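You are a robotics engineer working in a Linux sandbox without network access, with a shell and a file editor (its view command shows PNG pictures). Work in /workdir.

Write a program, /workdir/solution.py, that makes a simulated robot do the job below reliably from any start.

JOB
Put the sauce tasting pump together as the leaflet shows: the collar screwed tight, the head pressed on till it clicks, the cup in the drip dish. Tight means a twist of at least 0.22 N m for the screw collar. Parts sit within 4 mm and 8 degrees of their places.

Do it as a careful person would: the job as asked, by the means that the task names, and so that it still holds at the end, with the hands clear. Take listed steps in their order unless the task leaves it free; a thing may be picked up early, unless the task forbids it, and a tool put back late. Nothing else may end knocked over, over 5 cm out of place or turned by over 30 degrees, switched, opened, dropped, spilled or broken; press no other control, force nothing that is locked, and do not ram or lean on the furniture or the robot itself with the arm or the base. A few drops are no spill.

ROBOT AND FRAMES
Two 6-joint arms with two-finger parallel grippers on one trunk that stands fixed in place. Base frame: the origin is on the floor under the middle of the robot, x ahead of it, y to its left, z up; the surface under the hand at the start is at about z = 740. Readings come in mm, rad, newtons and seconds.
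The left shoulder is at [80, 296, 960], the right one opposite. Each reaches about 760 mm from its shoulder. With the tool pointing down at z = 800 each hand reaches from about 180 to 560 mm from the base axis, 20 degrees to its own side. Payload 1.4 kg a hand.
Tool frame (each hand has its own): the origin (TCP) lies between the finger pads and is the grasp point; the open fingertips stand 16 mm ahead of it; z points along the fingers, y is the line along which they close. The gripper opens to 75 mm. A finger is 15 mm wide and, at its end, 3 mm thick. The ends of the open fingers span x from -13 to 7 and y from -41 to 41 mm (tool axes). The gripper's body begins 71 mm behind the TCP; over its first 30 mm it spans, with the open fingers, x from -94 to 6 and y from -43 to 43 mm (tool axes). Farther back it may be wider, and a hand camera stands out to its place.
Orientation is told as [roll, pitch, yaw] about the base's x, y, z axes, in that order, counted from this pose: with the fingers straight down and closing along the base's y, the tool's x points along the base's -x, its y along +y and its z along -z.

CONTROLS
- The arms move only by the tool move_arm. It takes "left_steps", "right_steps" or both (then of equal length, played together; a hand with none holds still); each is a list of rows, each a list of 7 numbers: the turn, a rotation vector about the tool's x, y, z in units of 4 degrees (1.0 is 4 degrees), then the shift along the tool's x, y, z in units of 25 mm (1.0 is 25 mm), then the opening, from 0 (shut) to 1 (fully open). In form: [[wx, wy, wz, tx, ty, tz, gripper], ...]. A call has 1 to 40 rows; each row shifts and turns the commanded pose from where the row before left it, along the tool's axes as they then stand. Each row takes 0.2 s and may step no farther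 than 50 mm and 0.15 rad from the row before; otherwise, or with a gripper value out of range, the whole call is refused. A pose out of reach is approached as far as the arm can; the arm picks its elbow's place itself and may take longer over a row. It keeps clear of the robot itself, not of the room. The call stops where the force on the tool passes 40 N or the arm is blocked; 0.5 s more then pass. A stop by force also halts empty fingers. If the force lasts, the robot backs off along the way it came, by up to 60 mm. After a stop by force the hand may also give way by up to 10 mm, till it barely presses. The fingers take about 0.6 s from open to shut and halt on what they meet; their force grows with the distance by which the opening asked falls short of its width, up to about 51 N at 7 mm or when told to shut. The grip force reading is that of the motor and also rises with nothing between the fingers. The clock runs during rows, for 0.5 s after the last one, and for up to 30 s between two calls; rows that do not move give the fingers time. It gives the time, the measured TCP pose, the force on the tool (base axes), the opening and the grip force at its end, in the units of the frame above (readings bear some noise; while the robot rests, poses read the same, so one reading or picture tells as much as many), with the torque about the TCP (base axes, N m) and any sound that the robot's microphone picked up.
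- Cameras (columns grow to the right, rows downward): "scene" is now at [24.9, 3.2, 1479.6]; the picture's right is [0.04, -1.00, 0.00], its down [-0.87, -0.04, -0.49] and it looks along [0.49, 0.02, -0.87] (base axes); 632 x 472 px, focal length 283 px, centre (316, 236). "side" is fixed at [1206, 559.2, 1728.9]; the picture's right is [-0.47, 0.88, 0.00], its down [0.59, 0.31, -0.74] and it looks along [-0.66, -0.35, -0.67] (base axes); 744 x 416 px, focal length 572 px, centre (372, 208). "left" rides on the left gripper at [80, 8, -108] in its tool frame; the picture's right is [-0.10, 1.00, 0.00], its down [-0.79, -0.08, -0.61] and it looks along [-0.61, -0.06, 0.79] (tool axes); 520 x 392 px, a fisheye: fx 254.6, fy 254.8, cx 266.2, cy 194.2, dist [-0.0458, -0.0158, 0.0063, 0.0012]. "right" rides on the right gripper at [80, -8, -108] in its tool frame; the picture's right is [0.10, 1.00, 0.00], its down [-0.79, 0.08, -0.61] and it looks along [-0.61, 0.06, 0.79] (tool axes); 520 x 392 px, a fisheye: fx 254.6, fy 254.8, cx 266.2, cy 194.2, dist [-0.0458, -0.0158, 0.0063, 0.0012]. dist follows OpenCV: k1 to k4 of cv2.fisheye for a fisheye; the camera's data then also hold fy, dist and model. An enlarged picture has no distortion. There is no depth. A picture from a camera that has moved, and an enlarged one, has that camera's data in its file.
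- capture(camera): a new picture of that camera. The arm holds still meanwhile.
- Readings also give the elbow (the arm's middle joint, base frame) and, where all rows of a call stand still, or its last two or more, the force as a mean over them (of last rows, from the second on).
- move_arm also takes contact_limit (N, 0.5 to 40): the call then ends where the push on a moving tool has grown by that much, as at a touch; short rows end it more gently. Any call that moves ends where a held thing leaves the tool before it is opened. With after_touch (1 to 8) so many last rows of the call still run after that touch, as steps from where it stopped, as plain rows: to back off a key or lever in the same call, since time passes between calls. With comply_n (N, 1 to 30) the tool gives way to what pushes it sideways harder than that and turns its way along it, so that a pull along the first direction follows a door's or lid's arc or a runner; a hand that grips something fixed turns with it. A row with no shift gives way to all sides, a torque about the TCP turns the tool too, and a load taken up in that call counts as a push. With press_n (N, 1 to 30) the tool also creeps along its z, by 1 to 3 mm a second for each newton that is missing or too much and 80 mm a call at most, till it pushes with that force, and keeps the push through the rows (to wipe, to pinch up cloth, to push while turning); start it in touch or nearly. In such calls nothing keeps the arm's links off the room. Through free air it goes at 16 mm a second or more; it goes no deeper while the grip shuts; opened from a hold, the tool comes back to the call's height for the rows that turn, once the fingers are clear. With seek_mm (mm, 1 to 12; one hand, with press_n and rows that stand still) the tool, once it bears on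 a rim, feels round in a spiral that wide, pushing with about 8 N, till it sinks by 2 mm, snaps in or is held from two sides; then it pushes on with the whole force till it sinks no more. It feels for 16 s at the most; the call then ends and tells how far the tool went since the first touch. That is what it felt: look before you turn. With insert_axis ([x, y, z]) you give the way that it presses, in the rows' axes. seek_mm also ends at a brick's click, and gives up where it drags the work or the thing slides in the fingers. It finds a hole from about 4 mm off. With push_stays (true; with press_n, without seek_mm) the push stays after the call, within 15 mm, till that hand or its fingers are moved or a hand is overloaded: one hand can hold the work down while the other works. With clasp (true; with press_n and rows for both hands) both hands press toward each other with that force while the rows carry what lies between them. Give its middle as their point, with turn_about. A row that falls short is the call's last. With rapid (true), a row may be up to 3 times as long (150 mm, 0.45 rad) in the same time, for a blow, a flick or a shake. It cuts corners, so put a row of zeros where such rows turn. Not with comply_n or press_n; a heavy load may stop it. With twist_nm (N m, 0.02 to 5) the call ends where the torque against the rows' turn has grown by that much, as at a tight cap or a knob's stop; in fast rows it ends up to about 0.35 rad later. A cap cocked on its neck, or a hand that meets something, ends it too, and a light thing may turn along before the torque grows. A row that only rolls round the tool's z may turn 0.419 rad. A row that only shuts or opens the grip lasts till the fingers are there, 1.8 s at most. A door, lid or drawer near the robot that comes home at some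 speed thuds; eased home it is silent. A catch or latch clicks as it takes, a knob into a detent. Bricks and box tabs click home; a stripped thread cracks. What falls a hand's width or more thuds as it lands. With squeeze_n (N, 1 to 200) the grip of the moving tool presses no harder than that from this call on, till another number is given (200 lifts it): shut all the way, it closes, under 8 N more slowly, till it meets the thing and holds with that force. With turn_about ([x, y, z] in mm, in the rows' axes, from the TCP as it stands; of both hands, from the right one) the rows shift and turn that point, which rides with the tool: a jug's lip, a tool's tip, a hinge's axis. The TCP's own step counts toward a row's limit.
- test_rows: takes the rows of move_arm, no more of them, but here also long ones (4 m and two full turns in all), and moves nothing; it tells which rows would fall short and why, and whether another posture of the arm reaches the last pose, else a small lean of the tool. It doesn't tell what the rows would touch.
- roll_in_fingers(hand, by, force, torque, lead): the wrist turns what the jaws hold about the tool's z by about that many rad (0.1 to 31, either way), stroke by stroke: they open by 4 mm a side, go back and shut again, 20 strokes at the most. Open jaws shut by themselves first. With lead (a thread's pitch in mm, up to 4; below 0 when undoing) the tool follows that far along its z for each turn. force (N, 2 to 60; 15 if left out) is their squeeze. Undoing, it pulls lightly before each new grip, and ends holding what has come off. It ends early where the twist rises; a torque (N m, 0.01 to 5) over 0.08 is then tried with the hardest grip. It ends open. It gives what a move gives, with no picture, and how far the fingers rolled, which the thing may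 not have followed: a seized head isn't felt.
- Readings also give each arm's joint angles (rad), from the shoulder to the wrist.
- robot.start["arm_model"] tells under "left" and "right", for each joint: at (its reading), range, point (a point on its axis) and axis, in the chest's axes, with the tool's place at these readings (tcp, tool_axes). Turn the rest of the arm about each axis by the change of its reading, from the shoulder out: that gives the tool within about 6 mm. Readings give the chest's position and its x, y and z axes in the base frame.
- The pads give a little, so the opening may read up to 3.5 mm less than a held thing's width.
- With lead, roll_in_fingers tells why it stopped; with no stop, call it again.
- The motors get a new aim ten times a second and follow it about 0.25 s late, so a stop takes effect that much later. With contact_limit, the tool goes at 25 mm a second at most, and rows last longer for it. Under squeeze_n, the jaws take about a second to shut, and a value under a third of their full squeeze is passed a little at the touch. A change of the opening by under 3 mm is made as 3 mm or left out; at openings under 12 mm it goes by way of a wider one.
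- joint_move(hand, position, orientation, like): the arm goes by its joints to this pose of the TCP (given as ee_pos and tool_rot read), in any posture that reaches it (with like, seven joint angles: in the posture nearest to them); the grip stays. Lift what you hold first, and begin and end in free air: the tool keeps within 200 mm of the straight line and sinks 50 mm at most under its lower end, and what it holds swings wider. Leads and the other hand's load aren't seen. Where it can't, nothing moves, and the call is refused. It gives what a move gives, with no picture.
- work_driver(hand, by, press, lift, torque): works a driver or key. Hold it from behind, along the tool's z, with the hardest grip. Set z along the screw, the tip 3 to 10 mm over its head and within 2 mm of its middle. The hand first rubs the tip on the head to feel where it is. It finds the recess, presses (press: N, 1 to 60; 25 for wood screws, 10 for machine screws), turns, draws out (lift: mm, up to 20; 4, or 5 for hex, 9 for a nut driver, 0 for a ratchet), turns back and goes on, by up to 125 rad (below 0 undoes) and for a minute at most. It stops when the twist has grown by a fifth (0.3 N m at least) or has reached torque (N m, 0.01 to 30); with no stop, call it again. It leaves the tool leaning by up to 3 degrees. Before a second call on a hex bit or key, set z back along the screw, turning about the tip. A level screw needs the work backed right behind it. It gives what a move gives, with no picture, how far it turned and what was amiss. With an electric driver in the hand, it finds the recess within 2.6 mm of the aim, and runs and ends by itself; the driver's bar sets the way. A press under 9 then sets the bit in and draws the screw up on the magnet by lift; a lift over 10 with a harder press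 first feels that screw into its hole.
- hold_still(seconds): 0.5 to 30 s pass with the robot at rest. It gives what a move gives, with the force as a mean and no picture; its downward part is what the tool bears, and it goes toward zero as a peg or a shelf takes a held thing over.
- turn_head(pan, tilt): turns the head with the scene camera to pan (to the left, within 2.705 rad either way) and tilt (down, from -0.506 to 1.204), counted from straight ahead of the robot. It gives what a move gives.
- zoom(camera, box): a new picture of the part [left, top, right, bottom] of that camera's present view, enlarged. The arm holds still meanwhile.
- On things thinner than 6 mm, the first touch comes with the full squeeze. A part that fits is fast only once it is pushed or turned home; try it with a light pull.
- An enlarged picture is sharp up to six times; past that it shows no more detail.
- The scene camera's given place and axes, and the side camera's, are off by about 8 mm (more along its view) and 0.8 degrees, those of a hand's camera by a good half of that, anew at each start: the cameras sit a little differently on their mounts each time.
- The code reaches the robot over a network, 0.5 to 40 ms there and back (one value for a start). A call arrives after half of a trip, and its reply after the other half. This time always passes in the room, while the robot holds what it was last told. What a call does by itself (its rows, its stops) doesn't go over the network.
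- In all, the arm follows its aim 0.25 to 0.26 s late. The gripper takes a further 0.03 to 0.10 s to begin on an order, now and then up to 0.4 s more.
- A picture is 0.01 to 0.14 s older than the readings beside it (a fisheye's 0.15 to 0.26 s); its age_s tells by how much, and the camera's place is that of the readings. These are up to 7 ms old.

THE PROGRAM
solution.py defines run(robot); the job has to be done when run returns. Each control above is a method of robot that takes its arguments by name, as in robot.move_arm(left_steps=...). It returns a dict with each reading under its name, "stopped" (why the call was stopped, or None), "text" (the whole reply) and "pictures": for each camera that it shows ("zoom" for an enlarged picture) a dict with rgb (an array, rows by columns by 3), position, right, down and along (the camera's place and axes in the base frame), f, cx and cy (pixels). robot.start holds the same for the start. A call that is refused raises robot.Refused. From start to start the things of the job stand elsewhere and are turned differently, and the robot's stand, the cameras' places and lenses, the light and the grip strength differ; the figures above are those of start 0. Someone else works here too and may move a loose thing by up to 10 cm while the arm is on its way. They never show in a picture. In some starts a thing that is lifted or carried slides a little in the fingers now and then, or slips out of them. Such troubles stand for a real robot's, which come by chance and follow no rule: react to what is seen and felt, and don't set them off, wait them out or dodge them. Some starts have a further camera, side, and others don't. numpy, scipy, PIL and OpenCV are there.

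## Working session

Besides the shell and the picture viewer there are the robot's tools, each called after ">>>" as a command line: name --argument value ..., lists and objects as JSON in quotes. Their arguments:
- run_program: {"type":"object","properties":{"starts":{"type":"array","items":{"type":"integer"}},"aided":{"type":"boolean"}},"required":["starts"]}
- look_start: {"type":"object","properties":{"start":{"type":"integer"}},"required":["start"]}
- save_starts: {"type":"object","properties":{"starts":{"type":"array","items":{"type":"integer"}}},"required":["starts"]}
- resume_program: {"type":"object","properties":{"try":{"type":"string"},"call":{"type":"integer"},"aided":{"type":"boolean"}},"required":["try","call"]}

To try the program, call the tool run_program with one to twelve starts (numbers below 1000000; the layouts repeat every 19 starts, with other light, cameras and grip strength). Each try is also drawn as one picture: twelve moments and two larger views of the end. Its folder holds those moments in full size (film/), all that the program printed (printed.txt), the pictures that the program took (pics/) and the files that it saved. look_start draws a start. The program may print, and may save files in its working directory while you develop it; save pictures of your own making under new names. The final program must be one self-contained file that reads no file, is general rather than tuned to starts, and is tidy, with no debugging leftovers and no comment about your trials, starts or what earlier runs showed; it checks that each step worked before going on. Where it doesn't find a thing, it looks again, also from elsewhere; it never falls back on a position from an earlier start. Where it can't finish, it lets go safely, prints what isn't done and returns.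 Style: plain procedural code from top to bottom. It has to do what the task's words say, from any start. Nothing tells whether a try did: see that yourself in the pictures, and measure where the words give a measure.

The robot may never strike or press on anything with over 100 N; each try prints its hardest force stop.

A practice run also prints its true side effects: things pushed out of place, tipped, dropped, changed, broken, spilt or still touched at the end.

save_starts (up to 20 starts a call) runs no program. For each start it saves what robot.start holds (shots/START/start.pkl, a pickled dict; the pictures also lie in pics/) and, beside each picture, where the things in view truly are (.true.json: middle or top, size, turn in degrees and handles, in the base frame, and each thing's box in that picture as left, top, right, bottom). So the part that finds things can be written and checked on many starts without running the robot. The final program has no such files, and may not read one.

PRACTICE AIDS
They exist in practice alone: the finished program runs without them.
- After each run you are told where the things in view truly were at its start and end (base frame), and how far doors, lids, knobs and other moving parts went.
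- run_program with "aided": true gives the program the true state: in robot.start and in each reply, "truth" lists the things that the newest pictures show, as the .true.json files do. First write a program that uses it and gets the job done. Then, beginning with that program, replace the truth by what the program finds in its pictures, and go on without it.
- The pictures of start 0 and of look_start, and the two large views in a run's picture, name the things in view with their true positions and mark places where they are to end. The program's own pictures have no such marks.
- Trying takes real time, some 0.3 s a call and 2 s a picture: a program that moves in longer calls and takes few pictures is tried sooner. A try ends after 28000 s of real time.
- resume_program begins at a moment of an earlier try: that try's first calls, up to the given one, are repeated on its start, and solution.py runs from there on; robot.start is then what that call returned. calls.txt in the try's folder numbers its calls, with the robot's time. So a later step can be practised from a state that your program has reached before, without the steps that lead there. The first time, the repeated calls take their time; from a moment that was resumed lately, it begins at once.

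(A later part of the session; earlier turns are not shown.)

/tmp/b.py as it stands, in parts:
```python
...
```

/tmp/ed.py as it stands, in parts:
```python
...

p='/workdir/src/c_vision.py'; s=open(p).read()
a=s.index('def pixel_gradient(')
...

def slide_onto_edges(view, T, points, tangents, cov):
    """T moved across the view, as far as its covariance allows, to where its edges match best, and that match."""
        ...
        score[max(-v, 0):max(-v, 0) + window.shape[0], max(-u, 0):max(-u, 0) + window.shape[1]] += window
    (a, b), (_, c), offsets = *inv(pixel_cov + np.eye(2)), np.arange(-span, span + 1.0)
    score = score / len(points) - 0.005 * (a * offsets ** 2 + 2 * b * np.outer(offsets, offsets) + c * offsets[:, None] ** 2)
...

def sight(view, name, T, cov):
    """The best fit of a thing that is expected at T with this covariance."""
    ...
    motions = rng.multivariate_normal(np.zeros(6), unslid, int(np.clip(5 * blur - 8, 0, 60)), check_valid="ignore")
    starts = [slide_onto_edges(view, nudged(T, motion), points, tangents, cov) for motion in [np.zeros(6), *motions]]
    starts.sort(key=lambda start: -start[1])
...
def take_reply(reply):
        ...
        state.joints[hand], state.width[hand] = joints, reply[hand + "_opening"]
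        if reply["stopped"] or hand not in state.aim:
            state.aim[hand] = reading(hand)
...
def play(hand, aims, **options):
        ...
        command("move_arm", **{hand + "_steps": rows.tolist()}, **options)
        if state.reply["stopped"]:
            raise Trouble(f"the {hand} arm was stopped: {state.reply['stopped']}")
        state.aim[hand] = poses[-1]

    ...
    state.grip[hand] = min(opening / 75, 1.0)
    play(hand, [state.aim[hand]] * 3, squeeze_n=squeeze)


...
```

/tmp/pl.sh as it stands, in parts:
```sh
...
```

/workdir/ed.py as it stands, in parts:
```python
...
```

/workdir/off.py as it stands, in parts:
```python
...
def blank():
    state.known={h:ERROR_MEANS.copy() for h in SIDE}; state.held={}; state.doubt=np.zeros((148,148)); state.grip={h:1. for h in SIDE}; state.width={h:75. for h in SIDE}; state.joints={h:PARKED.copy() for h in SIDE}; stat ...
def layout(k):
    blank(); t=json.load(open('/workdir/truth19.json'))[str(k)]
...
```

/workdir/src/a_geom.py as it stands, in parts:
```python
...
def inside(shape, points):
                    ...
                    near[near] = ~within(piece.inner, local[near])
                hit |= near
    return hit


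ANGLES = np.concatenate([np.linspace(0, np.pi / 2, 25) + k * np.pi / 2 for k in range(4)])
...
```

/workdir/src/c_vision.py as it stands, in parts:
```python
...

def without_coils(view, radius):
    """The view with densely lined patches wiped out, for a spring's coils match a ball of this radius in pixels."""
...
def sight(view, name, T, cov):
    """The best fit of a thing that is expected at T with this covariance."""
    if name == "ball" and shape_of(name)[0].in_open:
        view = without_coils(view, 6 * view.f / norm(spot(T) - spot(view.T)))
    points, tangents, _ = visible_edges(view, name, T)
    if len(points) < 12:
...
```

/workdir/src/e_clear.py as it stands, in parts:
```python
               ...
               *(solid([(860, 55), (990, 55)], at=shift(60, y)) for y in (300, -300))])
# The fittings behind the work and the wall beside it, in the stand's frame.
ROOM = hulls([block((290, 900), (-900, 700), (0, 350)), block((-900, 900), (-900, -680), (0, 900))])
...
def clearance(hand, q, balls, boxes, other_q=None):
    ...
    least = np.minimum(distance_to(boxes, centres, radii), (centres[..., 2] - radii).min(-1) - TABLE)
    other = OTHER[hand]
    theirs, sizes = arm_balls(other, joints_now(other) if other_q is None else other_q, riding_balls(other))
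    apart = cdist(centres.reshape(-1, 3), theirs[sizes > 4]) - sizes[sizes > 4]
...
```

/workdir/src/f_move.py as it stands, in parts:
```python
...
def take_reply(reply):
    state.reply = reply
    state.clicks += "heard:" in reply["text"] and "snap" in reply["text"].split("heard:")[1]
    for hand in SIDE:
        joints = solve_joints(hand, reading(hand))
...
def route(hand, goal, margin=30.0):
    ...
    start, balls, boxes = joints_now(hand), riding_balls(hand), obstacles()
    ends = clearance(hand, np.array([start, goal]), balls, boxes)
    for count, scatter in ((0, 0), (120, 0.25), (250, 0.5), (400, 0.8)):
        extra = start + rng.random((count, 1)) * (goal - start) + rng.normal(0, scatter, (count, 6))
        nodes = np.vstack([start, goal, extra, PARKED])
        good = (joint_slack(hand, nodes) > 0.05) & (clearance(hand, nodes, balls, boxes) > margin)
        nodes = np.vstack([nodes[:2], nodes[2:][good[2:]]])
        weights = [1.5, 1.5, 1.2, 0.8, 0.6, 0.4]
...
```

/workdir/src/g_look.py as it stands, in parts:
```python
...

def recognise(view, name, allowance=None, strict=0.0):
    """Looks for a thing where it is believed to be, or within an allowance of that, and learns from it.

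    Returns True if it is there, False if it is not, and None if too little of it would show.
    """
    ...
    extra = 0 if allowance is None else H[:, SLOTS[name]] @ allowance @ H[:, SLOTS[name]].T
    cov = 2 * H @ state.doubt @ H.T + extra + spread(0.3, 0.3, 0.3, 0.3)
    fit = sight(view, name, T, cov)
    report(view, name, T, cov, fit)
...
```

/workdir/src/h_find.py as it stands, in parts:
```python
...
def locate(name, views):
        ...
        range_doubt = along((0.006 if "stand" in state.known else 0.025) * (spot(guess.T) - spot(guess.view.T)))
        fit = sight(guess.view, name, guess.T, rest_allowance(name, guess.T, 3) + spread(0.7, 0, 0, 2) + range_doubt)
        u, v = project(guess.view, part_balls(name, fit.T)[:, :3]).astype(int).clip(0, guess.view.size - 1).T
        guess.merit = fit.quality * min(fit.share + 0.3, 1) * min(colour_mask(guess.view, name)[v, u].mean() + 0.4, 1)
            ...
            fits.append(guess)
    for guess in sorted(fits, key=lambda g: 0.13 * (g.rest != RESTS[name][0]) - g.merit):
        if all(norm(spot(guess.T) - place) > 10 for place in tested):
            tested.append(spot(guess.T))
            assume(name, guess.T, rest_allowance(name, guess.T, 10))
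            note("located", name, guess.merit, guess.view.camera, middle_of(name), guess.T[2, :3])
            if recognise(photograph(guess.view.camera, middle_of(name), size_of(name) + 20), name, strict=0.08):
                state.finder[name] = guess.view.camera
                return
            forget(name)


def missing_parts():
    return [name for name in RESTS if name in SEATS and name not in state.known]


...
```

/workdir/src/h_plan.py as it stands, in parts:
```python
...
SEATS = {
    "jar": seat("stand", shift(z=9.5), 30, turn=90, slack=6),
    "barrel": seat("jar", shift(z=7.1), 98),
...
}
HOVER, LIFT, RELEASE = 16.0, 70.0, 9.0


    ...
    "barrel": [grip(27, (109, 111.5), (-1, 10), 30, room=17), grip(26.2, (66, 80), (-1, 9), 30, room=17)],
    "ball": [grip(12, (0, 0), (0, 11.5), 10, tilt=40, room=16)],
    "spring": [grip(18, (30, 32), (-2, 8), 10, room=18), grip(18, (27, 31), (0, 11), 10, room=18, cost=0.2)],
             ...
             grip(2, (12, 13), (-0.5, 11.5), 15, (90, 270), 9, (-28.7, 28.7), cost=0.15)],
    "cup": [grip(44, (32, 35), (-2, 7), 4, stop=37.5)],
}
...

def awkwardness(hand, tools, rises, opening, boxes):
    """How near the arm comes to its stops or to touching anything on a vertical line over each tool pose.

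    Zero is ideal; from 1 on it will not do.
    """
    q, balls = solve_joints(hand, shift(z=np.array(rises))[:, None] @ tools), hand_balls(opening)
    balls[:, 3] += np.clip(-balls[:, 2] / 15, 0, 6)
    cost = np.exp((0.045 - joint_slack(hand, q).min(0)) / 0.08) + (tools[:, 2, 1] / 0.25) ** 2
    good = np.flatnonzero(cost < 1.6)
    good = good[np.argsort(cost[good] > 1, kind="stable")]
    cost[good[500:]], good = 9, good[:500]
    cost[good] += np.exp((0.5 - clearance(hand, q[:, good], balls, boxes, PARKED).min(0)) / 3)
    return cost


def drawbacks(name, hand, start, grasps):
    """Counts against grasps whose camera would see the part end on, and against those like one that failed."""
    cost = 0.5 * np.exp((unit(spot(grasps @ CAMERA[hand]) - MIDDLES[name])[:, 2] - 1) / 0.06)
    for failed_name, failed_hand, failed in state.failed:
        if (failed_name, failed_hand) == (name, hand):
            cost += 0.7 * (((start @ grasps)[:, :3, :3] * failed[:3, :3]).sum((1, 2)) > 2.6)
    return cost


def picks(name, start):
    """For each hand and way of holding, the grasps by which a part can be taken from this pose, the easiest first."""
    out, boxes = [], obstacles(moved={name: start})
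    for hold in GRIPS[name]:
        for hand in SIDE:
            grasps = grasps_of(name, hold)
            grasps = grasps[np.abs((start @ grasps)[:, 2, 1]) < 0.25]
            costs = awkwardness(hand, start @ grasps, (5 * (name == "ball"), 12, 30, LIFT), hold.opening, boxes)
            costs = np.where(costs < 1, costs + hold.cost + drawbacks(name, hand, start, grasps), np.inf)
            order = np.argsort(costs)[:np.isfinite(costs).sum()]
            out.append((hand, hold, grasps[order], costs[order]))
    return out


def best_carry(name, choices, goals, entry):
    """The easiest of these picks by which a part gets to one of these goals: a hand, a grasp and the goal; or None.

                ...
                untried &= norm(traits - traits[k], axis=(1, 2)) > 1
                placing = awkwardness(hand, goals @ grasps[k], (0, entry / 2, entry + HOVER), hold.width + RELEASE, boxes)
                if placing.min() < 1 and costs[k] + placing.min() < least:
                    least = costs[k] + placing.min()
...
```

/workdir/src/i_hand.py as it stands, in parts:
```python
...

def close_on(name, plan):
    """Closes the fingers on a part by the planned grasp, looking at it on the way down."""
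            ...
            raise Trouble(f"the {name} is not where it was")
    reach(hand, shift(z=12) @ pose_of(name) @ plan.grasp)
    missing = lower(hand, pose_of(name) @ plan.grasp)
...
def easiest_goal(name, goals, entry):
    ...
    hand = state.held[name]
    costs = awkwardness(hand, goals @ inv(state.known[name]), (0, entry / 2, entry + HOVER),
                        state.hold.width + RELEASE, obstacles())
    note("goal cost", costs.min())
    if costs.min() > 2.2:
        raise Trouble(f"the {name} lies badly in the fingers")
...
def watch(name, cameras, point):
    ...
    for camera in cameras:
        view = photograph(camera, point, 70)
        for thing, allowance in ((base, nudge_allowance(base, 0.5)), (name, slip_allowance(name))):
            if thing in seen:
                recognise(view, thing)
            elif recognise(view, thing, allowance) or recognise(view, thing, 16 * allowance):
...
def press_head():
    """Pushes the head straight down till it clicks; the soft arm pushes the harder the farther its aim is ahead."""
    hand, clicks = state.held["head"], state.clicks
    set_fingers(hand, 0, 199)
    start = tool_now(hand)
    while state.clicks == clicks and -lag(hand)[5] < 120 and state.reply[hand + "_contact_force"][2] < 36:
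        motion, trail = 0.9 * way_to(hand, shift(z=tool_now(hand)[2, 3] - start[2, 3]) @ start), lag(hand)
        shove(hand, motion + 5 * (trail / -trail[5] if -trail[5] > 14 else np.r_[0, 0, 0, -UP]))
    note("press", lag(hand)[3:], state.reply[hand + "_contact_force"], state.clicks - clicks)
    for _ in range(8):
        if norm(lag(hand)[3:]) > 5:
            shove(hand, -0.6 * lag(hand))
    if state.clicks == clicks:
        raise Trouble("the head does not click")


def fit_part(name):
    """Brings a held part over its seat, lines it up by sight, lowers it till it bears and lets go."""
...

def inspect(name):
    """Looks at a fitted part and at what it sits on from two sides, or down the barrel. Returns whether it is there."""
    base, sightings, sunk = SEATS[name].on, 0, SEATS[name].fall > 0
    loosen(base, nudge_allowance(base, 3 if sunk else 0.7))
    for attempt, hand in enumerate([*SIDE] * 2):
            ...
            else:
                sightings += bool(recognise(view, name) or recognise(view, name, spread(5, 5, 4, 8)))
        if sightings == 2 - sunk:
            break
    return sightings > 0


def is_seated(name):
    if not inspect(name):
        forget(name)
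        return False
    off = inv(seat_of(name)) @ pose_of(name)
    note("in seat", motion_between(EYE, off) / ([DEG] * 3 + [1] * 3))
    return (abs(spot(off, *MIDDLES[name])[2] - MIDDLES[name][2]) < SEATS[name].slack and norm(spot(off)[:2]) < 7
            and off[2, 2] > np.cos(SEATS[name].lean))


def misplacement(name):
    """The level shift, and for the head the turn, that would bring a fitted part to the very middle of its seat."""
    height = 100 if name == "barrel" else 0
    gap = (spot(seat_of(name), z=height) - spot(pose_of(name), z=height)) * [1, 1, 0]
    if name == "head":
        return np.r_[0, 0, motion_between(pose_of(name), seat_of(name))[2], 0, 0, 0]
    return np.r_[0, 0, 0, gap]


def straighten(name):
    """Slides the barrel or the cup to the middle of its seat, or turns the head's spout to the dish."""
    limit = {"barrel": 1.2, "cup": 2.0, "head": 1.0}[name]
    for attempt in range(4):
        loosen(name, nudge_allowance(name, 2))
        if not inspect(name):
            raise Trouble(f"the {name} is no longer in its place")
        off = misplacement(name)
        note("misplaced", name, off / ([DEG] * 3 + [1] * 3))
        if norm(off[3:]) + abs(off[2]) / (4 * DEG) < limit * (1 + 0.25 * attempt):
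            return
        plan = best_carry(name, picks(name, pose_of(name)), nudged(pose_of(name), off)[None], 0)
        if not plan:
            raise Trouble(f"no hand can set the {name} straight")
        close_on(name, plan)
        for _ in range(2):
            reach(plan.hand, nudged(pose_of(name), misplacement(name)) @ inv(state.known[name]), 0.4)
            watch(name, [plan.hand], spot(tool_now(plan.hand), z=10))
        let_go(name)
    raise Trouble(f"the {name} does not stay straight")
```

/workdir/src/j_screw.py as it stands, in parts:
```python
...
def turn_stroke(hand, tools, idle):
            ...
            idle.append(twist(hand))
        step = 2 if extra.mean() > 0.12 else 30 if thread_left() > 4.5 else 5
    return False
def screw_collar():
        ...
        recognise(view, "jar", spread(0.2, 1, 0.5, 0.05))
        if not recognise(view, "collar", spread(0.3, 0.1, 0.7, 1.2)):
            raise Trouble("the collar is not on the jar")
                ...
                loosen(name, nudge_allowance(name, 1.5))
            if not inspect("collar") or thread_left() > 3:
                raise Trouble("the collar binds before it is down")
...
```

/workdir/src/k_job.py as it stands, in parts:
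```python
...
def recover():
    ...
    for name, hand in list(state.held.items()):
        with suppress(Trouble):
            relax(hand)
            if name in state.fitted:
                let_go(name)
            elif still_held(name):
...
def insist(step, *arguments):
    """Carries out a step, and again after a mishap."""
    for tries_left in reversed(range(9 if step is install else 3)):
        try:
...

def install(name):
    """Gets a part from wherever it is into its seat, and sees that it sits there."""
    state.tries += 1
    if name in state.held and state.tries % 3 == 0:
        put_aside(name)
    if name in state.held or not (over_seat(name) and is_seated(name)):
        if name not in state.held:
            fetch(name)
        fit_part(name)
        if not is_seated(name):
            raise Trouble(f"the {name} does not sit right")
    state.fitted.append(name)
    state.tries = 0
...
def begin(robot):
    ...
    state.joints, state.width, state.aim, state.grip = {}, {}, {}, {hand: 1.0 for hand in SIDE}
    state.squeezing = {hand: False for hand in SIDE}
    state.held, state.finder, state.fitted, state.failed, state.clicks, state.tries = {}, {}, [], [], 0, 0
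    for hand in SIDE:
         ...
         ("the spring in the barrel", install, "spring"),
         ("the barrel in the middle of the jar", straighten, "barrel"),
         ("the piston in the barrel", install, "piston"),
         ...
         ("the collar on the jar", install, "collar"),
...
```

View /workdir/m.png

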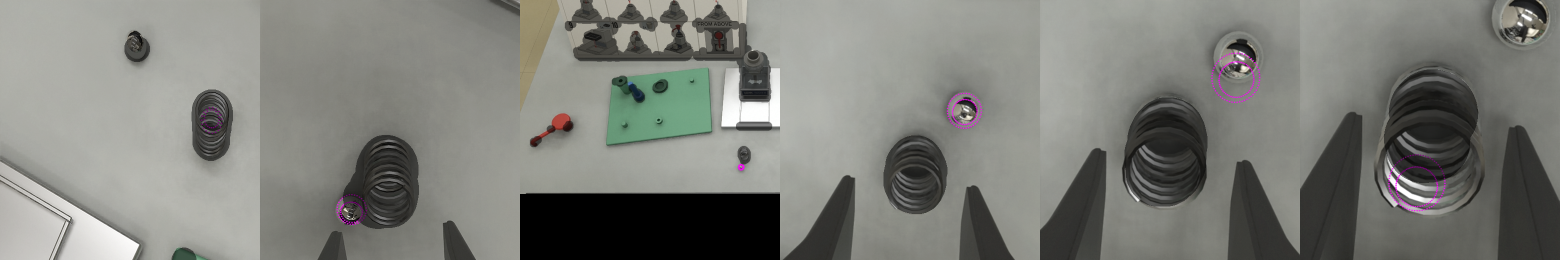

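```bash
cd /workdir; python - <<'EOF'
from ed import *
between('c_vision','def without_coils','def sight','''def clutter(view, name, T):
    """For each pixel, how much speaks against a ball there: a spring's coils match its outline, but go on beyond."""
    if name != "ball" or not shape_of(name)[0].in_open:
        return np.zeros(view.size[::-1], np.float32)
    radius = 6 * view.f / ((spot(T) - spot(view.T)) @ view.T[:3, 2])
    distance = np.hypot(*np.mgrid[(slice(-int(1.7 * radius) - 1, int(1.7 * radius) + 2),) * 2]) / radius
    halo = (np.abs(distance - 1.5) < 0.2).astype(np.float32)
    return 2 * np.maximum(cv2.filter2D(view.layers.max(0), -1, halo / max(halo.sum(), 1)) - 0.6, 0)


''')
sub('c_vision','''    if name == "ball" and shape_of(name)[0].in_open:
        view = without_coils(view, 6 * view.f / norm(spot(T) - spot(view.T)))
''','')
between('c_vision','def slide_onto_edges','    (a, b), (_, c), offsets','''def add_window(total, image, pixel):
    """Adds the part of an image that lies about a pixel."""
    u, v = np.round(pixel).astype(int) - len(total) // 2
    window = image[max(v, 0):max(v + len(total), 0), max(u, 0):max(u + len(total), 0)]
    total[max(-v, 0):max(-v, 0) + window.shape[0], max(-u, 0):max(-u, 0) + window.shape[1]] += window


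def slide_onto_edges(view, T, points, tangents, cov, against):
    """T moved across the view, as far as its covariance allows, to where its edges match best, and that match."""
    pixels, normals = pixels_and_normals(view, T, points, tangents)
    middle = points.mean(0, keepdims=True)
    gradient = pixel_gradient(view, T, carry(T, middle))[0]
    pixel_cov = gradient @ cov @ gradient.T
    span = int(min(3 * np.sqrt(pixel_cov.diagonal().max()), 150)) + 2
    score = np.zeros((2 * span + 1, 2 * span + 1), np.float32)
    for pixel, k in zip(pixels, direction_bins(normals)):
        add_window(score, view.layers[k], pixel)
    add_window(score, -len(points) * against, project(view, spot(T)))
''')
between('c_vision','    starts = [slide_onto_edges',None,'''    against = clutter(view, name, T)
    starts = [slide_onto_edges(view, nudged(T, motion), points, tangents, cov, against) for motion in [np.zeros(6), *motions]]
    starts.sort(key=lambda start: -start[1])
    fits = [settle_on_edges(view, name, start, T, cov) for start, _ in starts[:2 + len(starts) // 15]]
    for fit in fits:
        fit.quality -= sample(against, project(view, spot(fit.T))[None, None]).item()
    return max(fits, key=lambda fit: fit.quality - 0.003 * surprise(T, cov, fit.T))


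''')
EOF
sed -i '/if i>52/,/ims.append/d; s/^grid.*//' /tmp/b.py; python /tmp/b.py
```

```text
0s 0.67>0.71 d1 | 1l 0.64>0.66 d0 | 2l 0.63>0.68 d0 | 3l 0.84>0.66 d0 | 4s 0.58>0.65 d1 | 5l 0.45>0.60 d1 | 6l 0.66>0.65 d0 | 7l 0.78>0.74 d0
8l 0.69>0.69 d0 | 9s 0.63>0.66 d0 | 10s 0.64>0.62 d0 | 11l 0.50>0.68 d1 | 12l 0.64>0.67 d0 | 13l 0.96>0.72 d0 | 14s 0.63>0.73 d0 | 15s 0.82>0.80 d0
16l 0.65>0.61 d0 | 17l 0.58>0.55 d0 | 18l 0.62>0.47 d0 | 19s 0.70>0.53 d1 | 20s 0.67>0.66 d0 | 21s 0.63>0.65 d0 | 22s 0.72>0.59 d1 | 23s 0.54>0.64 d0
24s 0.53>0.54 d0 | 25s 0.64>0.66 d0 | 26s 0.61>0.70 d1 | 27s 0.43>0.55 d0 | 28s 0.44>0.61 d1 | 29s 0.57>0.63 d1 | 30s 0.67>0.69 d0 | 31s 0.63>0.58 d1
32s 0.76>0.75 d0 | 33r 0.66>0.53 d0 | 34r 0.63>0.48 d0 | 35r 0.63>0.49 d0 | 36r 0.78>0.54 d0 | 37s 0.57>0.67 d1 | 38s 0.54>0.64 d1 | 39l 0.49>0.52 d0
40l 0.61>0.65 d0 | 41s 0.64>0.69 d0 | 42l 0.68>0.65 d0 | 43l 0.68>0.67 d0 | 44l 0.96>0.71 d0 | 45s 0.57>0.63 d0 | 46s 0.41>0.43 d3 | 47s 0.50>0.56 d3
48s 0.31>0.66 d2 | 49l 0.45>0.53 d2 | 50r 0.63>0.62 d0 | 51r 0.74>0.54 d0 | 52s 0.38>0.61 d0 | 53l 0.73>0.46 d14 | 54l 0.52>0.60 d20 | 55s 0.56>0.41 d20
56r 0.58>0.53 d29 | 57r 0.40>0.31 d10 | 58r 0.37>0.29 d3
```

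```bash
cd /workdir; python - <<'EOF'
exec(open('/workdir/off.py').read())
M=pickle.load(open('runs/031_start40/marks.pkl','rb'))
for m in (M[1],M[-2]):
    restore(m['state'])
    for n,t in m['truth'].items():
        if n in state.known: print(n,t['centre'],t['size'],t.get('foot_top_z'),'est z0',round(pose_of(n)[2,3],1))
EOF
grep -h "thread left\|^    left" runs/02*/out.txt | cut -c1-18 | tr '\n' ' '; for r in runs/02[5-9]* runs/031*; do grep -A40 "^== 1 " $r/out.txt | grep -m1 "in seat"; done
```

```text
jar [520.0, -61.0, 792.0] [56.0, 56.0, 105.0] [740.0, 845.0] est z0 740.0
barrel [410.0, 337.0, 753.0] [41.0, 41.0, 112.0] [719.0, 787.0] est z0 748.5
ball [249.0, 118.0, 746.0] [12.0, 12.0, 12.0] [740.0, 752.0] est z0 746.0
spring [209.0, 487.0, 758.0] [18.0, 18.0, 36.0] [740.0, 776.0] est z0 740.0
piston [244.0, -49.0, 773.0] [20.0, 20.0, 67.0] [740.0, 807.0] est z0 740.1
dish [233.0, -149.0, 748.0] [60.0, 52.0, 16.0] [740.0, 756.0] est z0 740.0
cup [458.0, -203.0, 758.0] [45.0, 43.0, 36.0] [740.0, 776.0] est z0 740.0
collar [218.0, -265.0, 754.0] [52.0, 52.0, 29.0] [740.0, 769.0] est z0 740.0
head [401.0, 166.0, 756.0] [38.0, 95.0, 32.0] [740.0, 772.0] est z0 740.8
stand [358.0, 50.0, 760.0] [150.0, 155.0, 40.0] [740.0, 780.0] est z0 739.8
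board [250.0, 277.0, 767.0] [230.0, 170.0, 54.0] [740.0, 794.0] est z0 740.0
leaflet [564.0, 290.0, 873.0] [420.0, 193.0, 265.0] [740.0, 1005.0] est z0 740.0
jar [391.0, 50.0, 802.0] [56.0, 56.0, 105.0] [750.0, 855.0] est z0 749.8
barrel [392.0, 50.0, 813.0] [41.0, 41.0, 112.0] [757.0, 869.0] est z0 756.2
ball [392.0, 50.0, 815.0] [12.0, 12.0, 12.0] [806.0, 825.0] est z0 815.2
spring [391.0, 51.0, 832.0] [18.0, 18.0, 36.0] [814.0, 850.0] est z0 814.8
piston [389.0, 50.0, 884.0] [20.0, 20.0, 67.0] [849.0, 919.0] est z0 850.5
dish [318.0, 49.0, 758.0] [60.0, 52.0, 16.0] [750.0, 766.0] est z0 748.0
cup [458.0, -203.0, 758.0] [45.0, 43.0, 36.0] [740.0, 776.0] est z0 740.1
collar [391.0, 50.0, 858.0] [52.0, 52.0, 29.0] [843.0, 872.0] est z0 843.7
head [357.0, 50.0, 918.0] [38.0, 95.0, 32.0] [896.0, 939.0] est z0 905.5
stand [358.0, 50.0, 760.0] [150.0, 155.0, 40.0] [740.0, 780.0] est z0 737.7
board [250.0, 277.0, 767.0] [230.0, 170.0, 54.0] [740.0, 794.0] est z0 740.0
leaflet [564.0, 290.0, 873.0] [420.0, 193.0, 265.0] [740.0, 1005.0] est z0 740.1
    left 10.93 5:0     left 10.28 5:-     left 8.87 5:0.     left 7.62 5:0.     left 5.91 5:-0     left 4.64 5:0.     left 3.68 5:-0     thread left 2.     left 11.12 5:-     left 10.33 5:0     left 9.36 5:-0     left 8.02 5:0.     left 6.4 5:-0.     left 5.08 5:-0     left 3.56 5:0.     thread left 2. grep: runs/025_start0/out.txt: No such file or directory
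```

```bash
cd /workdir; cat > /tmp/b.py <<'EOF'
exec(open('/workdir/off.py').read())
L=load('031_start40'); ims=[]
ks=[k for k,l in enumerate(L) if l['camera']!='scene' and {'stand','dish'}<={f[0] for f in l.get('fits',[])}][-2:]+[k for k,l in enumerate(L) if l['camera']!='scene' and {'stand','jar'}<={f[0] for f in l.get('fits',[])}][-2:]
for k in ks:
    v=view_of(L[k]); ims.append(draw(v,[(n,F,(255,0,255) if n=='stand' else (0,255,0)) for n,T,F,q in L[k]['fits']],2,0.8))
grid(ims,2,800); print(ks)
EOF
python /tmp/b.py
```

```text
[228, 229, 53, 54]
```

View /workdir/m.png

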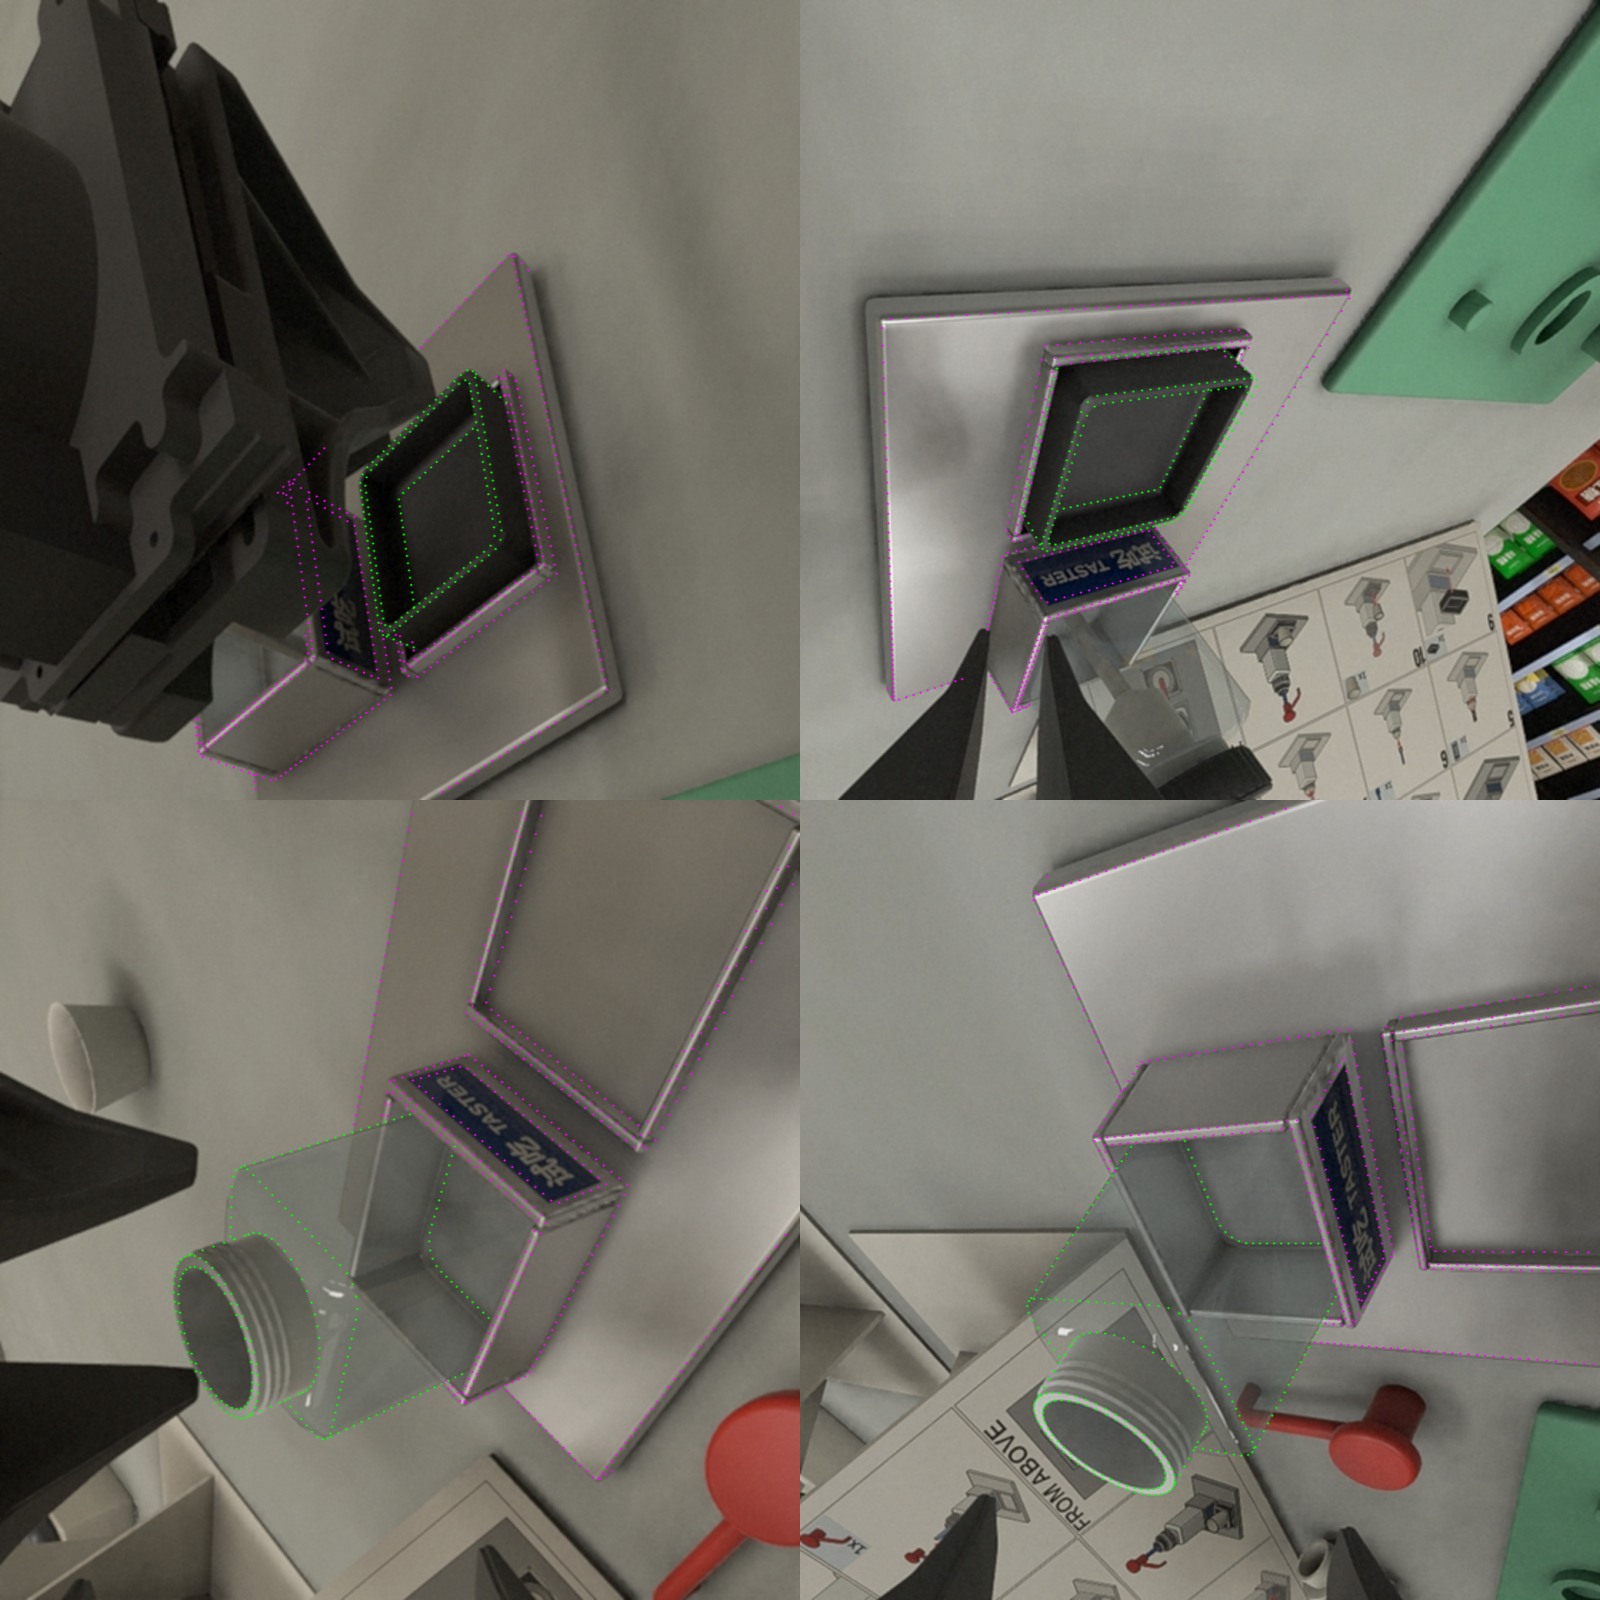

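```bash
cd /workdir; python - <<'EOF'
from ed import *
# spout hides things
sub('a_geom','''                hit |= near
''','''                hit |= near
        elif piece.kind == "wire" and piece.radius > 2:
            hit |= cdist(points.reshape(-1, 3), resample(piece.line, 3)).min(1).reshape(hit.shape) < piece.radius + 1
''')
# keep-out in read coordinates
sub('e_clear','''# The fittings behind''','''# What the robot keeps its arms out of, going by their readings.
KEEP_OUT = hulls([block((-300, 168), (-470, 470), (785, 864)),
                  *(solid([(860, 75), (1005, 75)], at=shift(60, y)) for y in (300, -300))])
# The fittings behind''')
sub('e_clear','''    other = OTHER[hand]
''','''    least = np.minimum(least, distance_to(KEEP_OUT, *arm_balls(hand, q - joint_error(hand, q), balls)))
    other = OTHER[hand]
''')
sub('f_move','''        if reply["stopped"] or hand not in state.aim:''','''        if reply["stopped"] or f"{hand} hand out of reach" in reply["text"] or hand not in state.aim:''')
sub('f_move','''        if state.reply["stopped"]:
            raise Trouble(f"the {hand} arm was stopped: {state.reply['stopped']}")
''','''        if state.reply["stopped"] or f"{hand} hand out of reach" in state.reply["text"]:
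            raise Trouble(f"the {hand} arm was stopped: {state.reply['stopped'] or 'it cannot get there'}")
''')
sub('f_move','''        nodes = np.vstack([start, goal, extra, PARKED])
        good = (joint_slack(hand, nodes) > 0.05) & (clearance(hand, nodes, balls, boxes) > margin)
''','''        exits = shift(*rng.normal(0, 50, (3, count // 4, 1))) @ links(hand, np.array([start, goal]))[-1]
        nodes = np.vstack([start, goal, extra, *solve_joints(hand, exits), PARKED])
        good = (joint_slack(hand, nodes) > 0.05) & (clearance(hand, nodes, balls, boxes) > margin)
''')
sub('f_move','''    ends = clearance(hand, np.array([start, goal]), balls, boxes)
    for count, scatter in ((0, 0), (120, 0.25), (250, 0.5), (400, 0.8)):
''','''    ends = clearance(hand, np.array([start, goal]), balls, boxes)
    for count, scatter, margin in ((0, 0, margin), (120, 0.25, margin), (250, 0.5, margin), (400, 0.8, 15), (400, 0.4, 10)):
''')
sub('f_move','''    play(hand, [state.aim[hand]] * 3, squeeze_n=squeeze)
''','''    with suppress(Trouble):
        return play(hand, [state.aim[hand]] * 3, squeeze_n=squeeze)
    play(hand, [state.aim[hand]] * 3, squeeze_n=squeeze)
''')
# recognise: narrow search
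sub('g_look','''def recognise(view, name, allowance=None, strict=0.0):''','''def recognise(view, name, allowance=None, strict=0.0, search=None):''')
sub('g_look','''    Returns True if it is there, False''','''    A covariance to search within takes the place of the belief's own.
    Returns True if it is there, False''')
sub('g_look','''    cov = 2 * H @ state.doubt @ H.T + extra + spread(0.3, 0.3, 0.3, 0.3)
''','''    cov = (2 * H @ state.doubt @ H.T + extra if search is None else search) + spread(0.3, 0.3, 0.3, 0.3)
''')
between('h_find','    for guess in sorted(fits, key=','def missing_parts','''    for guess in sorted(fits, key=lambda g: 0.13 * (g.rest != RESTS[name][0]) - g.merit
                        + 0.25 * state.mistaken.count((name, g.rest))):
        if all(norm(spot(guess.T) - place) > 10 for place in tested):
            tested.append(spot(guess.T))
            assume(name, guess.T, rest_allowance(name, guess.T, 10))
            note("located", name, guess.merit, guess.view.camera, middle_of(name), guess.T[2, :3])
            view = photograph(guess.view.camera, middle_of(name), size_of(name) + 20)
            if recognise(view, name, strict=0.08, search=guess.doubt + spread(0.5, 0.5, 2, 1)):
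                state.finder[name], state.rest[name] = guess.view.camera, guess.rest
                return
            forget(name)


''')
sub('h_find','''        fit = sight(guess.view, name, guess.T, rest_allowance(name, guess.T, 3) + spread(0.7, 0, 0, 2) + range_doubt)
''','''        guess.doubt = rest_allowance(name, guess.T, 3) + spread(0.7, 0, 0, 2) + range_doubt
        fit = sight(guess.view, name, guess.T, guess.doubt)
''')
sub('k_job','''    state.squeezing = {''','''    state.rest, state.mistaken = {}, []
    state.squeezing = {''')
sub('z_debug','''    state.squeezing={h:False for h in SIDE}
''','''    state.squeezing={h:False for h in SIDE}; state.rest={}; state.mistaken=[]
''')
sub('h_plan','shift(z=9.5), 30, turn=90, slack=6)','shift(z=12), 28, turn=90, slack=4)')
sub('h_plan','grip(44, (32, 35), (-2, 7), 4, stop=37.5)','grip(44, (32, 35), (-2, 7), 6, stop=37.5)')
sub('h_plan','''[grip(12, (0, 0), (0, 11.5), 10, tilt=40, room=16)]''','''[grip(12, (0, 0), (0, 11.5), 10, tilt=40, room=16),
             grip(12, (0, 0), (0.3, 12.5), 10, slide=3, tilt=50, room=10, cost=0.4)]''')
between('h_plan','def awkwardness','def best_carry','''def awkwardness(hand, tools, rises, opening, boxes):
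    """How near the arm comes to its stops or to touching anything on a vertical line over each tool pose.

    Zero is ideal, 1 is barely clear, and from HOPELESS on it will not do.
    """
    q, balls = solve_joints(hand, shift(z=np.array(rises))[:, None] @ tools), hand_balls(opening)
    balls[:, 3] += np.clip(-balls[:, 2] / 15, 0, 6)
    cost = np.exp((0.045 - joint_slack(hand, q).min(0)) / 0.08) + (tools[:, 2, 1] / 0.25) ** 2
    good = np.flatnonzero(cost < 1.4)
    good = good[np.argsort(cost[good] > 1, kind="stable")[:600]]
    total = np.full(len(tools), np.inf)
    total[good] = cost[good] + np.exp((0.5 - clearance(hand, q[:, good], balls, boxes, PARKED).min(0)) / 3)
    return total


def drawbacks(name, hand, start, grasps):
    """Counts against grasps whose camera sees the part end on or behind another, and those like one that failed."""
    eyes = spot(grasps @ CAMERA[hand]) - MIDDLES[name]
    cost = 0.5 * np.exp((unit(eyes)[:, 2] - 1) / 0.06)
    lines = carry(start, MIDDLES[name] + eyes[:, None] * np.linspace(0.1, 0.7, 8)[:, None]) + np.outer(np.arange(8), 3 * UP)
    cost += 0.5 * (distance_to(obstacles([name, *state.fitted]), lines, np.zeros(8), 10.0) < 6)
    for failed_name, failed_hand, failed in state.failed:
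        if (failed_name, failed_hand) == (name, hand):
            cost += 0.7 * (((start @ grasps)[:, :3, :3] * failed[:3, :3]).sum((1, 2)) > 2.6)
    return cost


def pick_costs(name, hand, hold, tools, boxes):
    return awkwardness(hand, tools, (5 * (name == "ball"), 12, 30, LIFT), hold.opening, boxes)


def picks(name, start):
    """For each hand and way of holding, the grasps by which a part can be taken from this pose, the easiest first."""
    out, boxes = [], obstacles(moved={name: start})
    for hold in GRIPS[name]:
        for hand in SIDE:
            grasps = grasps_of(name, hold)
            grasps = grasps[np.abs((start @ grasps)[:, 2, 1]) < 0.25]
            costs = pick_costs(name, hand, hold, start @ grasps, boxes)
            grasps, costs = grasps[costs < HOPELESS], costs[costs < HOPELESS]
            costs += hold.cost + drawbacks(name, hand, start, grasps)
            out.append((hand, hold, grasps[np.argsort(costs)], np.sort(costs)))
    return out


def seating_costs(name, hand, hold, tools, entry, boxes):
    """The awkwardness of setting a part down; the head is pressed on, which takes a wrist that stands over it."""
    cost = awkwardness(hand, tools, (0, entry / 2, entry + HOVER), hold.width + RELEASE, boxes)
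    overhang = norm((spot(tools @ inv(FLANGE)) - spot(tools))[:, :2], axis=1)
    return cost + (name == "head") * (tools[:, 2, 3] > TABLE + 100) * (overhang / 130) ** 2


''')
sub('h_plan','HOVER, LIFT, RELEASE = 16.0, 70.0, 9.0','HOVER, LIFT, RELEASE = 16.0, 70.0, 9.0\nHOPELESS = 2.5')
sub('h_plan','''                placing = awkwardness(hand, goals @ grasps[k], (0, entry / 2, entry + HOVER), hold.width + RELEASE, boxes)
                if placing.min() < 1 and''','''                placing = seating_costs(name, hand, hold, goals @ grasps[k], entry, boxes)
                if placing.min() < 1.5 and''')
sub('i_hand','''    costs = awkwardness(hand, goals @ inv(state.known[name]), (0, entry / 2, entry + HOVER),
                        state.hold.width + RELEASE, obstacles())
''','''    costs = seating_costs(name, hand, state.hold, goals @ inv(state.known[name]), entry, obstacles())
''')
sub('i_hand','costs.min() > 2.2','costs.min() > HOPELESS')
between('i_hand','def close_on','    reach(hand, shift(z=12)','''def look_about(hand, name):
    """Takes a wide view of what stands round a part, which also tells the hand where it is."""
    view = photograph(hand, middle_of(name), 130)
    for other in sorted(standing_things(), key=lambda other: -size_of(other)):
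        if other not in (name, "leaflet", *state.fitted) and norm(middle_of(other) - middle_of(name)) < size_of(other) + 90:
            recognise(view, other, nudge_allowance(other, 1.0 if other in SEATS else 0.3), strict=0.08)
    return view


def close_on(name, plan):
    """Closes the fingers on a part by the planned grasp, looking at it on the way down."""
    hand, state.hold = plan.hand, plan.hold
    set_fingers(hand, plan.hold.opening)
    travel(OTHER[hand], PARKED)
    travel(hand, solve_joints(hand, shift(z=LIFT) @ pose_of(name) @ plan.grasp))
    look_about(hand, name)
    for height in (LIFT, 35, 14):
        reach(hand, shift(z=height) @ pose_of(name) @ plan.grasp, 1.0)
        view = photograph(hand, middle_of(name), size_of(name) + 10 + height / 3)
        if recognise(view, name, nudge_allowance(name, height / 20)) is False:
            if not over_seat(name):
                point = middle_of(name)
                state.mistaken.append((name, state.rest.get(name)))
                forget(name)
                locate(name, [photograph(hand, point, 130)])
            raise Trouble(f"the {name} is not where it was")
        if pick_costs(name, hand, plan.hold, (pose_of(name) @ plan.grasp)[None], obstacles()) > 2 * HOPELESS:
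            raise Trouble(f"the fingers have no room at the {name}")
''')
sub('i_hand','''    view = photograph(hand, middle_of(name), 130)
    for other''','''    view = photograph(hand, middle_of(name), 130)
    for other''')
sub('i_hand',''' strict=0.08)
    return view
''',''' strict=0.08)
''')
sub('i_hand','''        view = photograph(camera, point, 70)
        for thing''','''        view = photograph(camera, point, 70)
        if name == "head":
            recognise(view, "collar", nudge_allowance("collar", 0.5))
        for thing''')
between('i_hand','def fit_part','def inspect','''def line_up(name, turn, cameras, point, heights):
    """Holds a part at these heights in turn till both cameras see it right over its seat."""
    hand = state.held[name]
    for k, height in enumerate(heights):
        reach(hand, tool_over_seat(name, turn, height), 0.5)
        if not watch(name, cameras, point):
            raise Trouble(f"the {name} cannot be lined up with the {SEATS[name].on}")
        off = motion_between(pose_of(name), tool_over_seat(name, turn, height) @ state.known[name])
        note("off", off / ([DEG] * 3 + [1] * 3))
        if k and norm(off[3:5]) < 0.7 and norm(off[:3]) < 2 * DEG:
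            break
    reach(hand, tool_over_seat(name, turn, heights[-1] - 1), 0.4)


def fit_part(name):
    """Brings a held part over its seat, lines it up by sight, lowers it till it bears and lets go."""
    hand, place = state.held[name], SEATS[name]
    turn = inv(shift(z=place.fall) @ seat_of(name)) @ easiest_goal(name, release_poses(name), place.entry)
    travel(OTHER[hand], PARKED)
    travel(hand, solve_joints(hand, tool_over_seat(name, turn, place.entry + HOVER)))
    if not still_held(name):
        raise Trouble(f"the {name} slipped away")
    mouth = spot(seat_of(name)) + (place.fall + place.entry) * UP
    cameras = post_observer(name, turn, mouth + 10 * UP)
    line_up(name, turn, cameras, mouth + 10 * UP, place.entry + np.array([HOVER, 7, 5, 5, 5]))
    if name == "collar":
        if lower(hand, tool_over_seat(name, turn, 21)) > 1:
            raise Trouble("the collar does not pass over the piston's stem")
        line_up(name, turn, cameras, spot(seat_of(name), z=15), (14, 11, 11))
    lower(hand, tool_over_seat(name, turn, 0 if place.fall else -5))
    note("fit: lag", lag(hand)[3:])
    watch(name, cameras, mouth if place.fall or name == "head" else mouth - 0.3 * place.entry * UP)
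    off = motion_between(shift(z=place.fall) @ seat_of(name) @ turn, pose_of(name))
    note("fit: off", off / ([DEG] * 3 + [1] * 3))
    if off[5] > {"head": 12.5, "ball": 6, "spring": 10}.get(name, place.slack + 1) or norm(off[3:5]) > 7:
        raise Trouble(f"the {name} is stuck short of its seat")
    if name == "head":
        press_head()
    let_go(name)


''')
sub('i_hand','''    for _ in range(8):
        if norm(lag(hand)[3:]) > 5:
            shove(hand, -0.6 * lag(hand))
    if state.clicks == clicks:
        raise Trouble("the head does not click")
''','''    for _ in range(8):
        if norm(lag(hand)[3:]) > 5:
            shove(hand, -0.6 * lag(hand))
    if not state.clicked:
        raise Trouble("the head does not click")
''')
sub('i_hand','''    hand, clicks = state.held["head"], state.clicks
''','''    hand = state.held["head"]
''')
sub('i_hand','while state.clicks == clicks and','while not state.clicked and')
sub('i_hand','state.clicks - clicks)','state.clicked)')
sub('f_move','''    state.clicks += "heard:" in reply["text"] and "snap" in reply["text"].split("heard:")[1]
''','''    state.clicked |= "head" in state.held and "snap" in reply["text"].partition("heard:")[2]
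''')
sub('k_job','state.failed, state.clicks, state.tries = {}, {}, [], [], 0, 0','state.failed, state.clicked, state.tries = {}, {}, [], [], False, 0')
sub('z_debug','state.rest={};','state.clicked=False; state.rest={};')
sub('k_job','''            if name in state.fitted:
                let_go(name)''','''            if name in state.fitted or (name == "head" and state.clicked):
                let_go(name)''')
between('k_job','def install','    state.fitted.append(name)','''def install(name):
    """Gets a part from wherever it is into its seat, and sees that it sits there."""
    state.tries += 1
    if name in state.held and state.tries % 3 == 0:
        put_aside(name)
    if not is_seated(name):
        if name not in state.held:
            fetch(name)
        fit_part(name)
        if not is_seated(name):
            raise Trouble(f"the {name} does not sit right")
''')
sub('k_job','range(9 if step is install else 3)','range(14 if step is install else 4)')
sub('i_hand','''def inspect(name):''','''def inspect(name, *others):''')
sub('i_hand','''                sightings += bool(recognise(view, name) or recognise(view, name, spread(5, 5, 4, 8)))
''','''                sightings += bool(recognise(view, name) or recognise(view, name, spread(5, 5, 4, 8)))
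            for other in others:
                recognise(view, other)
''')
sub('i_hand','''    base, sightings, sunk = SEATS[name].on, 0, SEATS[name].fall > 0
''','''    base, sightings, sunk = "collar" if name == "head" else SEATS[name].on, 0, SEATS[name].fall > 0
''')
between('i_hand','def is_seated',None,'''def is_seated(name):
    """Whether a part is seen to sit right; the head is on once it has clicked."""
    if name in state.held or not over_seat(name):
        return False
    if name == "head" and state.clicked:
        return True
    if not inspect(name):
        forget(name)
        return False
    off, place = inv(seat_of(name)) @ pose_of(name), SEATS[name]
    note("in seat", motion_between(EYE, off) / ([DEG] * 3 + [1] * 3))
    return (name != "head" and abs(spot(off, *MIDDLES[name])[2] - MIDDLES[name][2]) < place.slack
            and norm(spot(off)[:2]) < (2 + 0.5 * state.tries if name == "collar" else 7) and off[2, 2] > np.cos(place.lean))


def straight_pose(name):
    """Where a fitted part would stand in the very middle of its seat, the head upright with its spout to the dish."""
    T = pose_of(name)
    if name == "head":
        return axes(np.r_[spot(pose_of("collar"))[:2], T[2, 3]], -pose_of("stand")[:3, 0], UP)
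    height = 100 if name == "barrel" else 0
    return shift(*(spot(seat_of(name), z=height) - spot(T, z=height))[:2]) @ T


def straighten(name):
    """Slides the barrel or the cup to the middle of its seat, or sets the head straight."""
    limit = {"barrel": 1.2, "cup": 2.0, "head": 2.0}[name]
    for attempt in range(4):
        loosen(name, nudge_allowance(name, 2) + spread(2 * (name == "head"), 0, 0, 0))
        if not inspect(name):
            raise Trouble(f"the {name} is no longer in its place")
        goal = straight_pose(name)
        off = motion_between(pose_of(name), goal)
        note("misplaced", name, off / ([DEG] * 3 + [1] * 3))
        if max(norm(off[3:]), norm(off[:3]) / (2 * DEG)) < limit * (1 + 0.25 * attempt):
            return
        plan = best_carry(name, picks(name, pose_of(name)), goal[None], 0)
        if not plan:
            raise Trouble(f"no hand can set the {name} straight")
        close_on(name, plan)
        reach(plan.hand, straight_pose(name) @ inv(state.known[name]), 0.4)
        let_go(name)
    raise Trouble(f"the {name} does not stay straight")


''')
sub('j_screw','''        if not recognise(view, "collar", spread(0.3, 0.1, 0.7, 1.2)):''','''        if not (recognise(view, "collar", spread(0.3, 0.1, 0.7, 1.2)) or recognise(view, "collar", spread(3, 0.1, 3, 3))):''')
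sub('j_screw','30 if thread_left() > 4.5 else 5','30 if thread_left() > 3 else 6')
sub('j_screw','if not inspect("collar") or','if not inspect("collar", "piston") or')
sub('k_job','''         ("the barrel in the middle of the jar", straighten, "barrel"),
''','')
sub('k_job','''("the barrel in the middle under the collar", straighten''','''("the barrel in the middle of the jar", straighten''')
sub('k_job','''         ("the dish in its frame"''','''         ("the head upright", straighten, "head"),
         ("the dish in its frame"''')
EOF
sed -i 's/state.clicks=0;/state.clicked=False; state.rest={}; state.mistaken=[];/' off.py; cat /tmp/plan19.py; time sh /tmp/pl.sh
```

```text
exec(open('/workdir/off.py').read())
for k in range(int(sys.argv[1]),19,2):
    layout(k); o=[]; t0=time.time()
    for n in SEATS:
        if n not in state.known: continue
        if len(sys.argv)<3 or n in sys.argv:
            try:
                b,d=plan_carry(n); st=state.known[n]
                tilt=lambda T:int(np.degrees(np.arccos(-T[2,2]))*np.sign(-T[2,0]))
                o.append(f"{n[:4]} {'' if d else 'VIA '}{b.hand[0]}{b.hold.width:.0f} {b.cost:.2f} {tilt(st@b.grasp)}/{tilt(b.goal@b.grasp)}")
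            except Trouble: o.append(n+' NONE')
        state.known[n]=seat_of(n)
    print(k,'|'.join(o),round(time.time()-t0))
0 [] 26
1 ['head VIA l38 0.23 26/26'] 33
2 [] 23
3 [] 20
4 ['barr l27 2.17 32/-50'] 26
5 ['barr l27 1.34 13/90'] 19
6 ['barr VIA r26 0.22 -2/-10'] 28
7 ['barr VIA l26 0.34 29/29'] 27
8 ['barr VIA r26 0.17 -7/-12'] 27
9 [] 26
10 [] 25
11 ['barr VIA l26 0.21 10/11', 'head VIA l38 0.05 15/15'] 37
12 ['barr r27 1.20 55/-20'] 24
13 [] 22
14 [] 23
15 [] 23
16 [] 16
17 ['barr VIA l26 1.33 -5/-13'] 23
18 ['dish VIA r52 0.13 22/22'] 43
real	4m22.883s
user	7m35.589s
sys	0m29.394s
```

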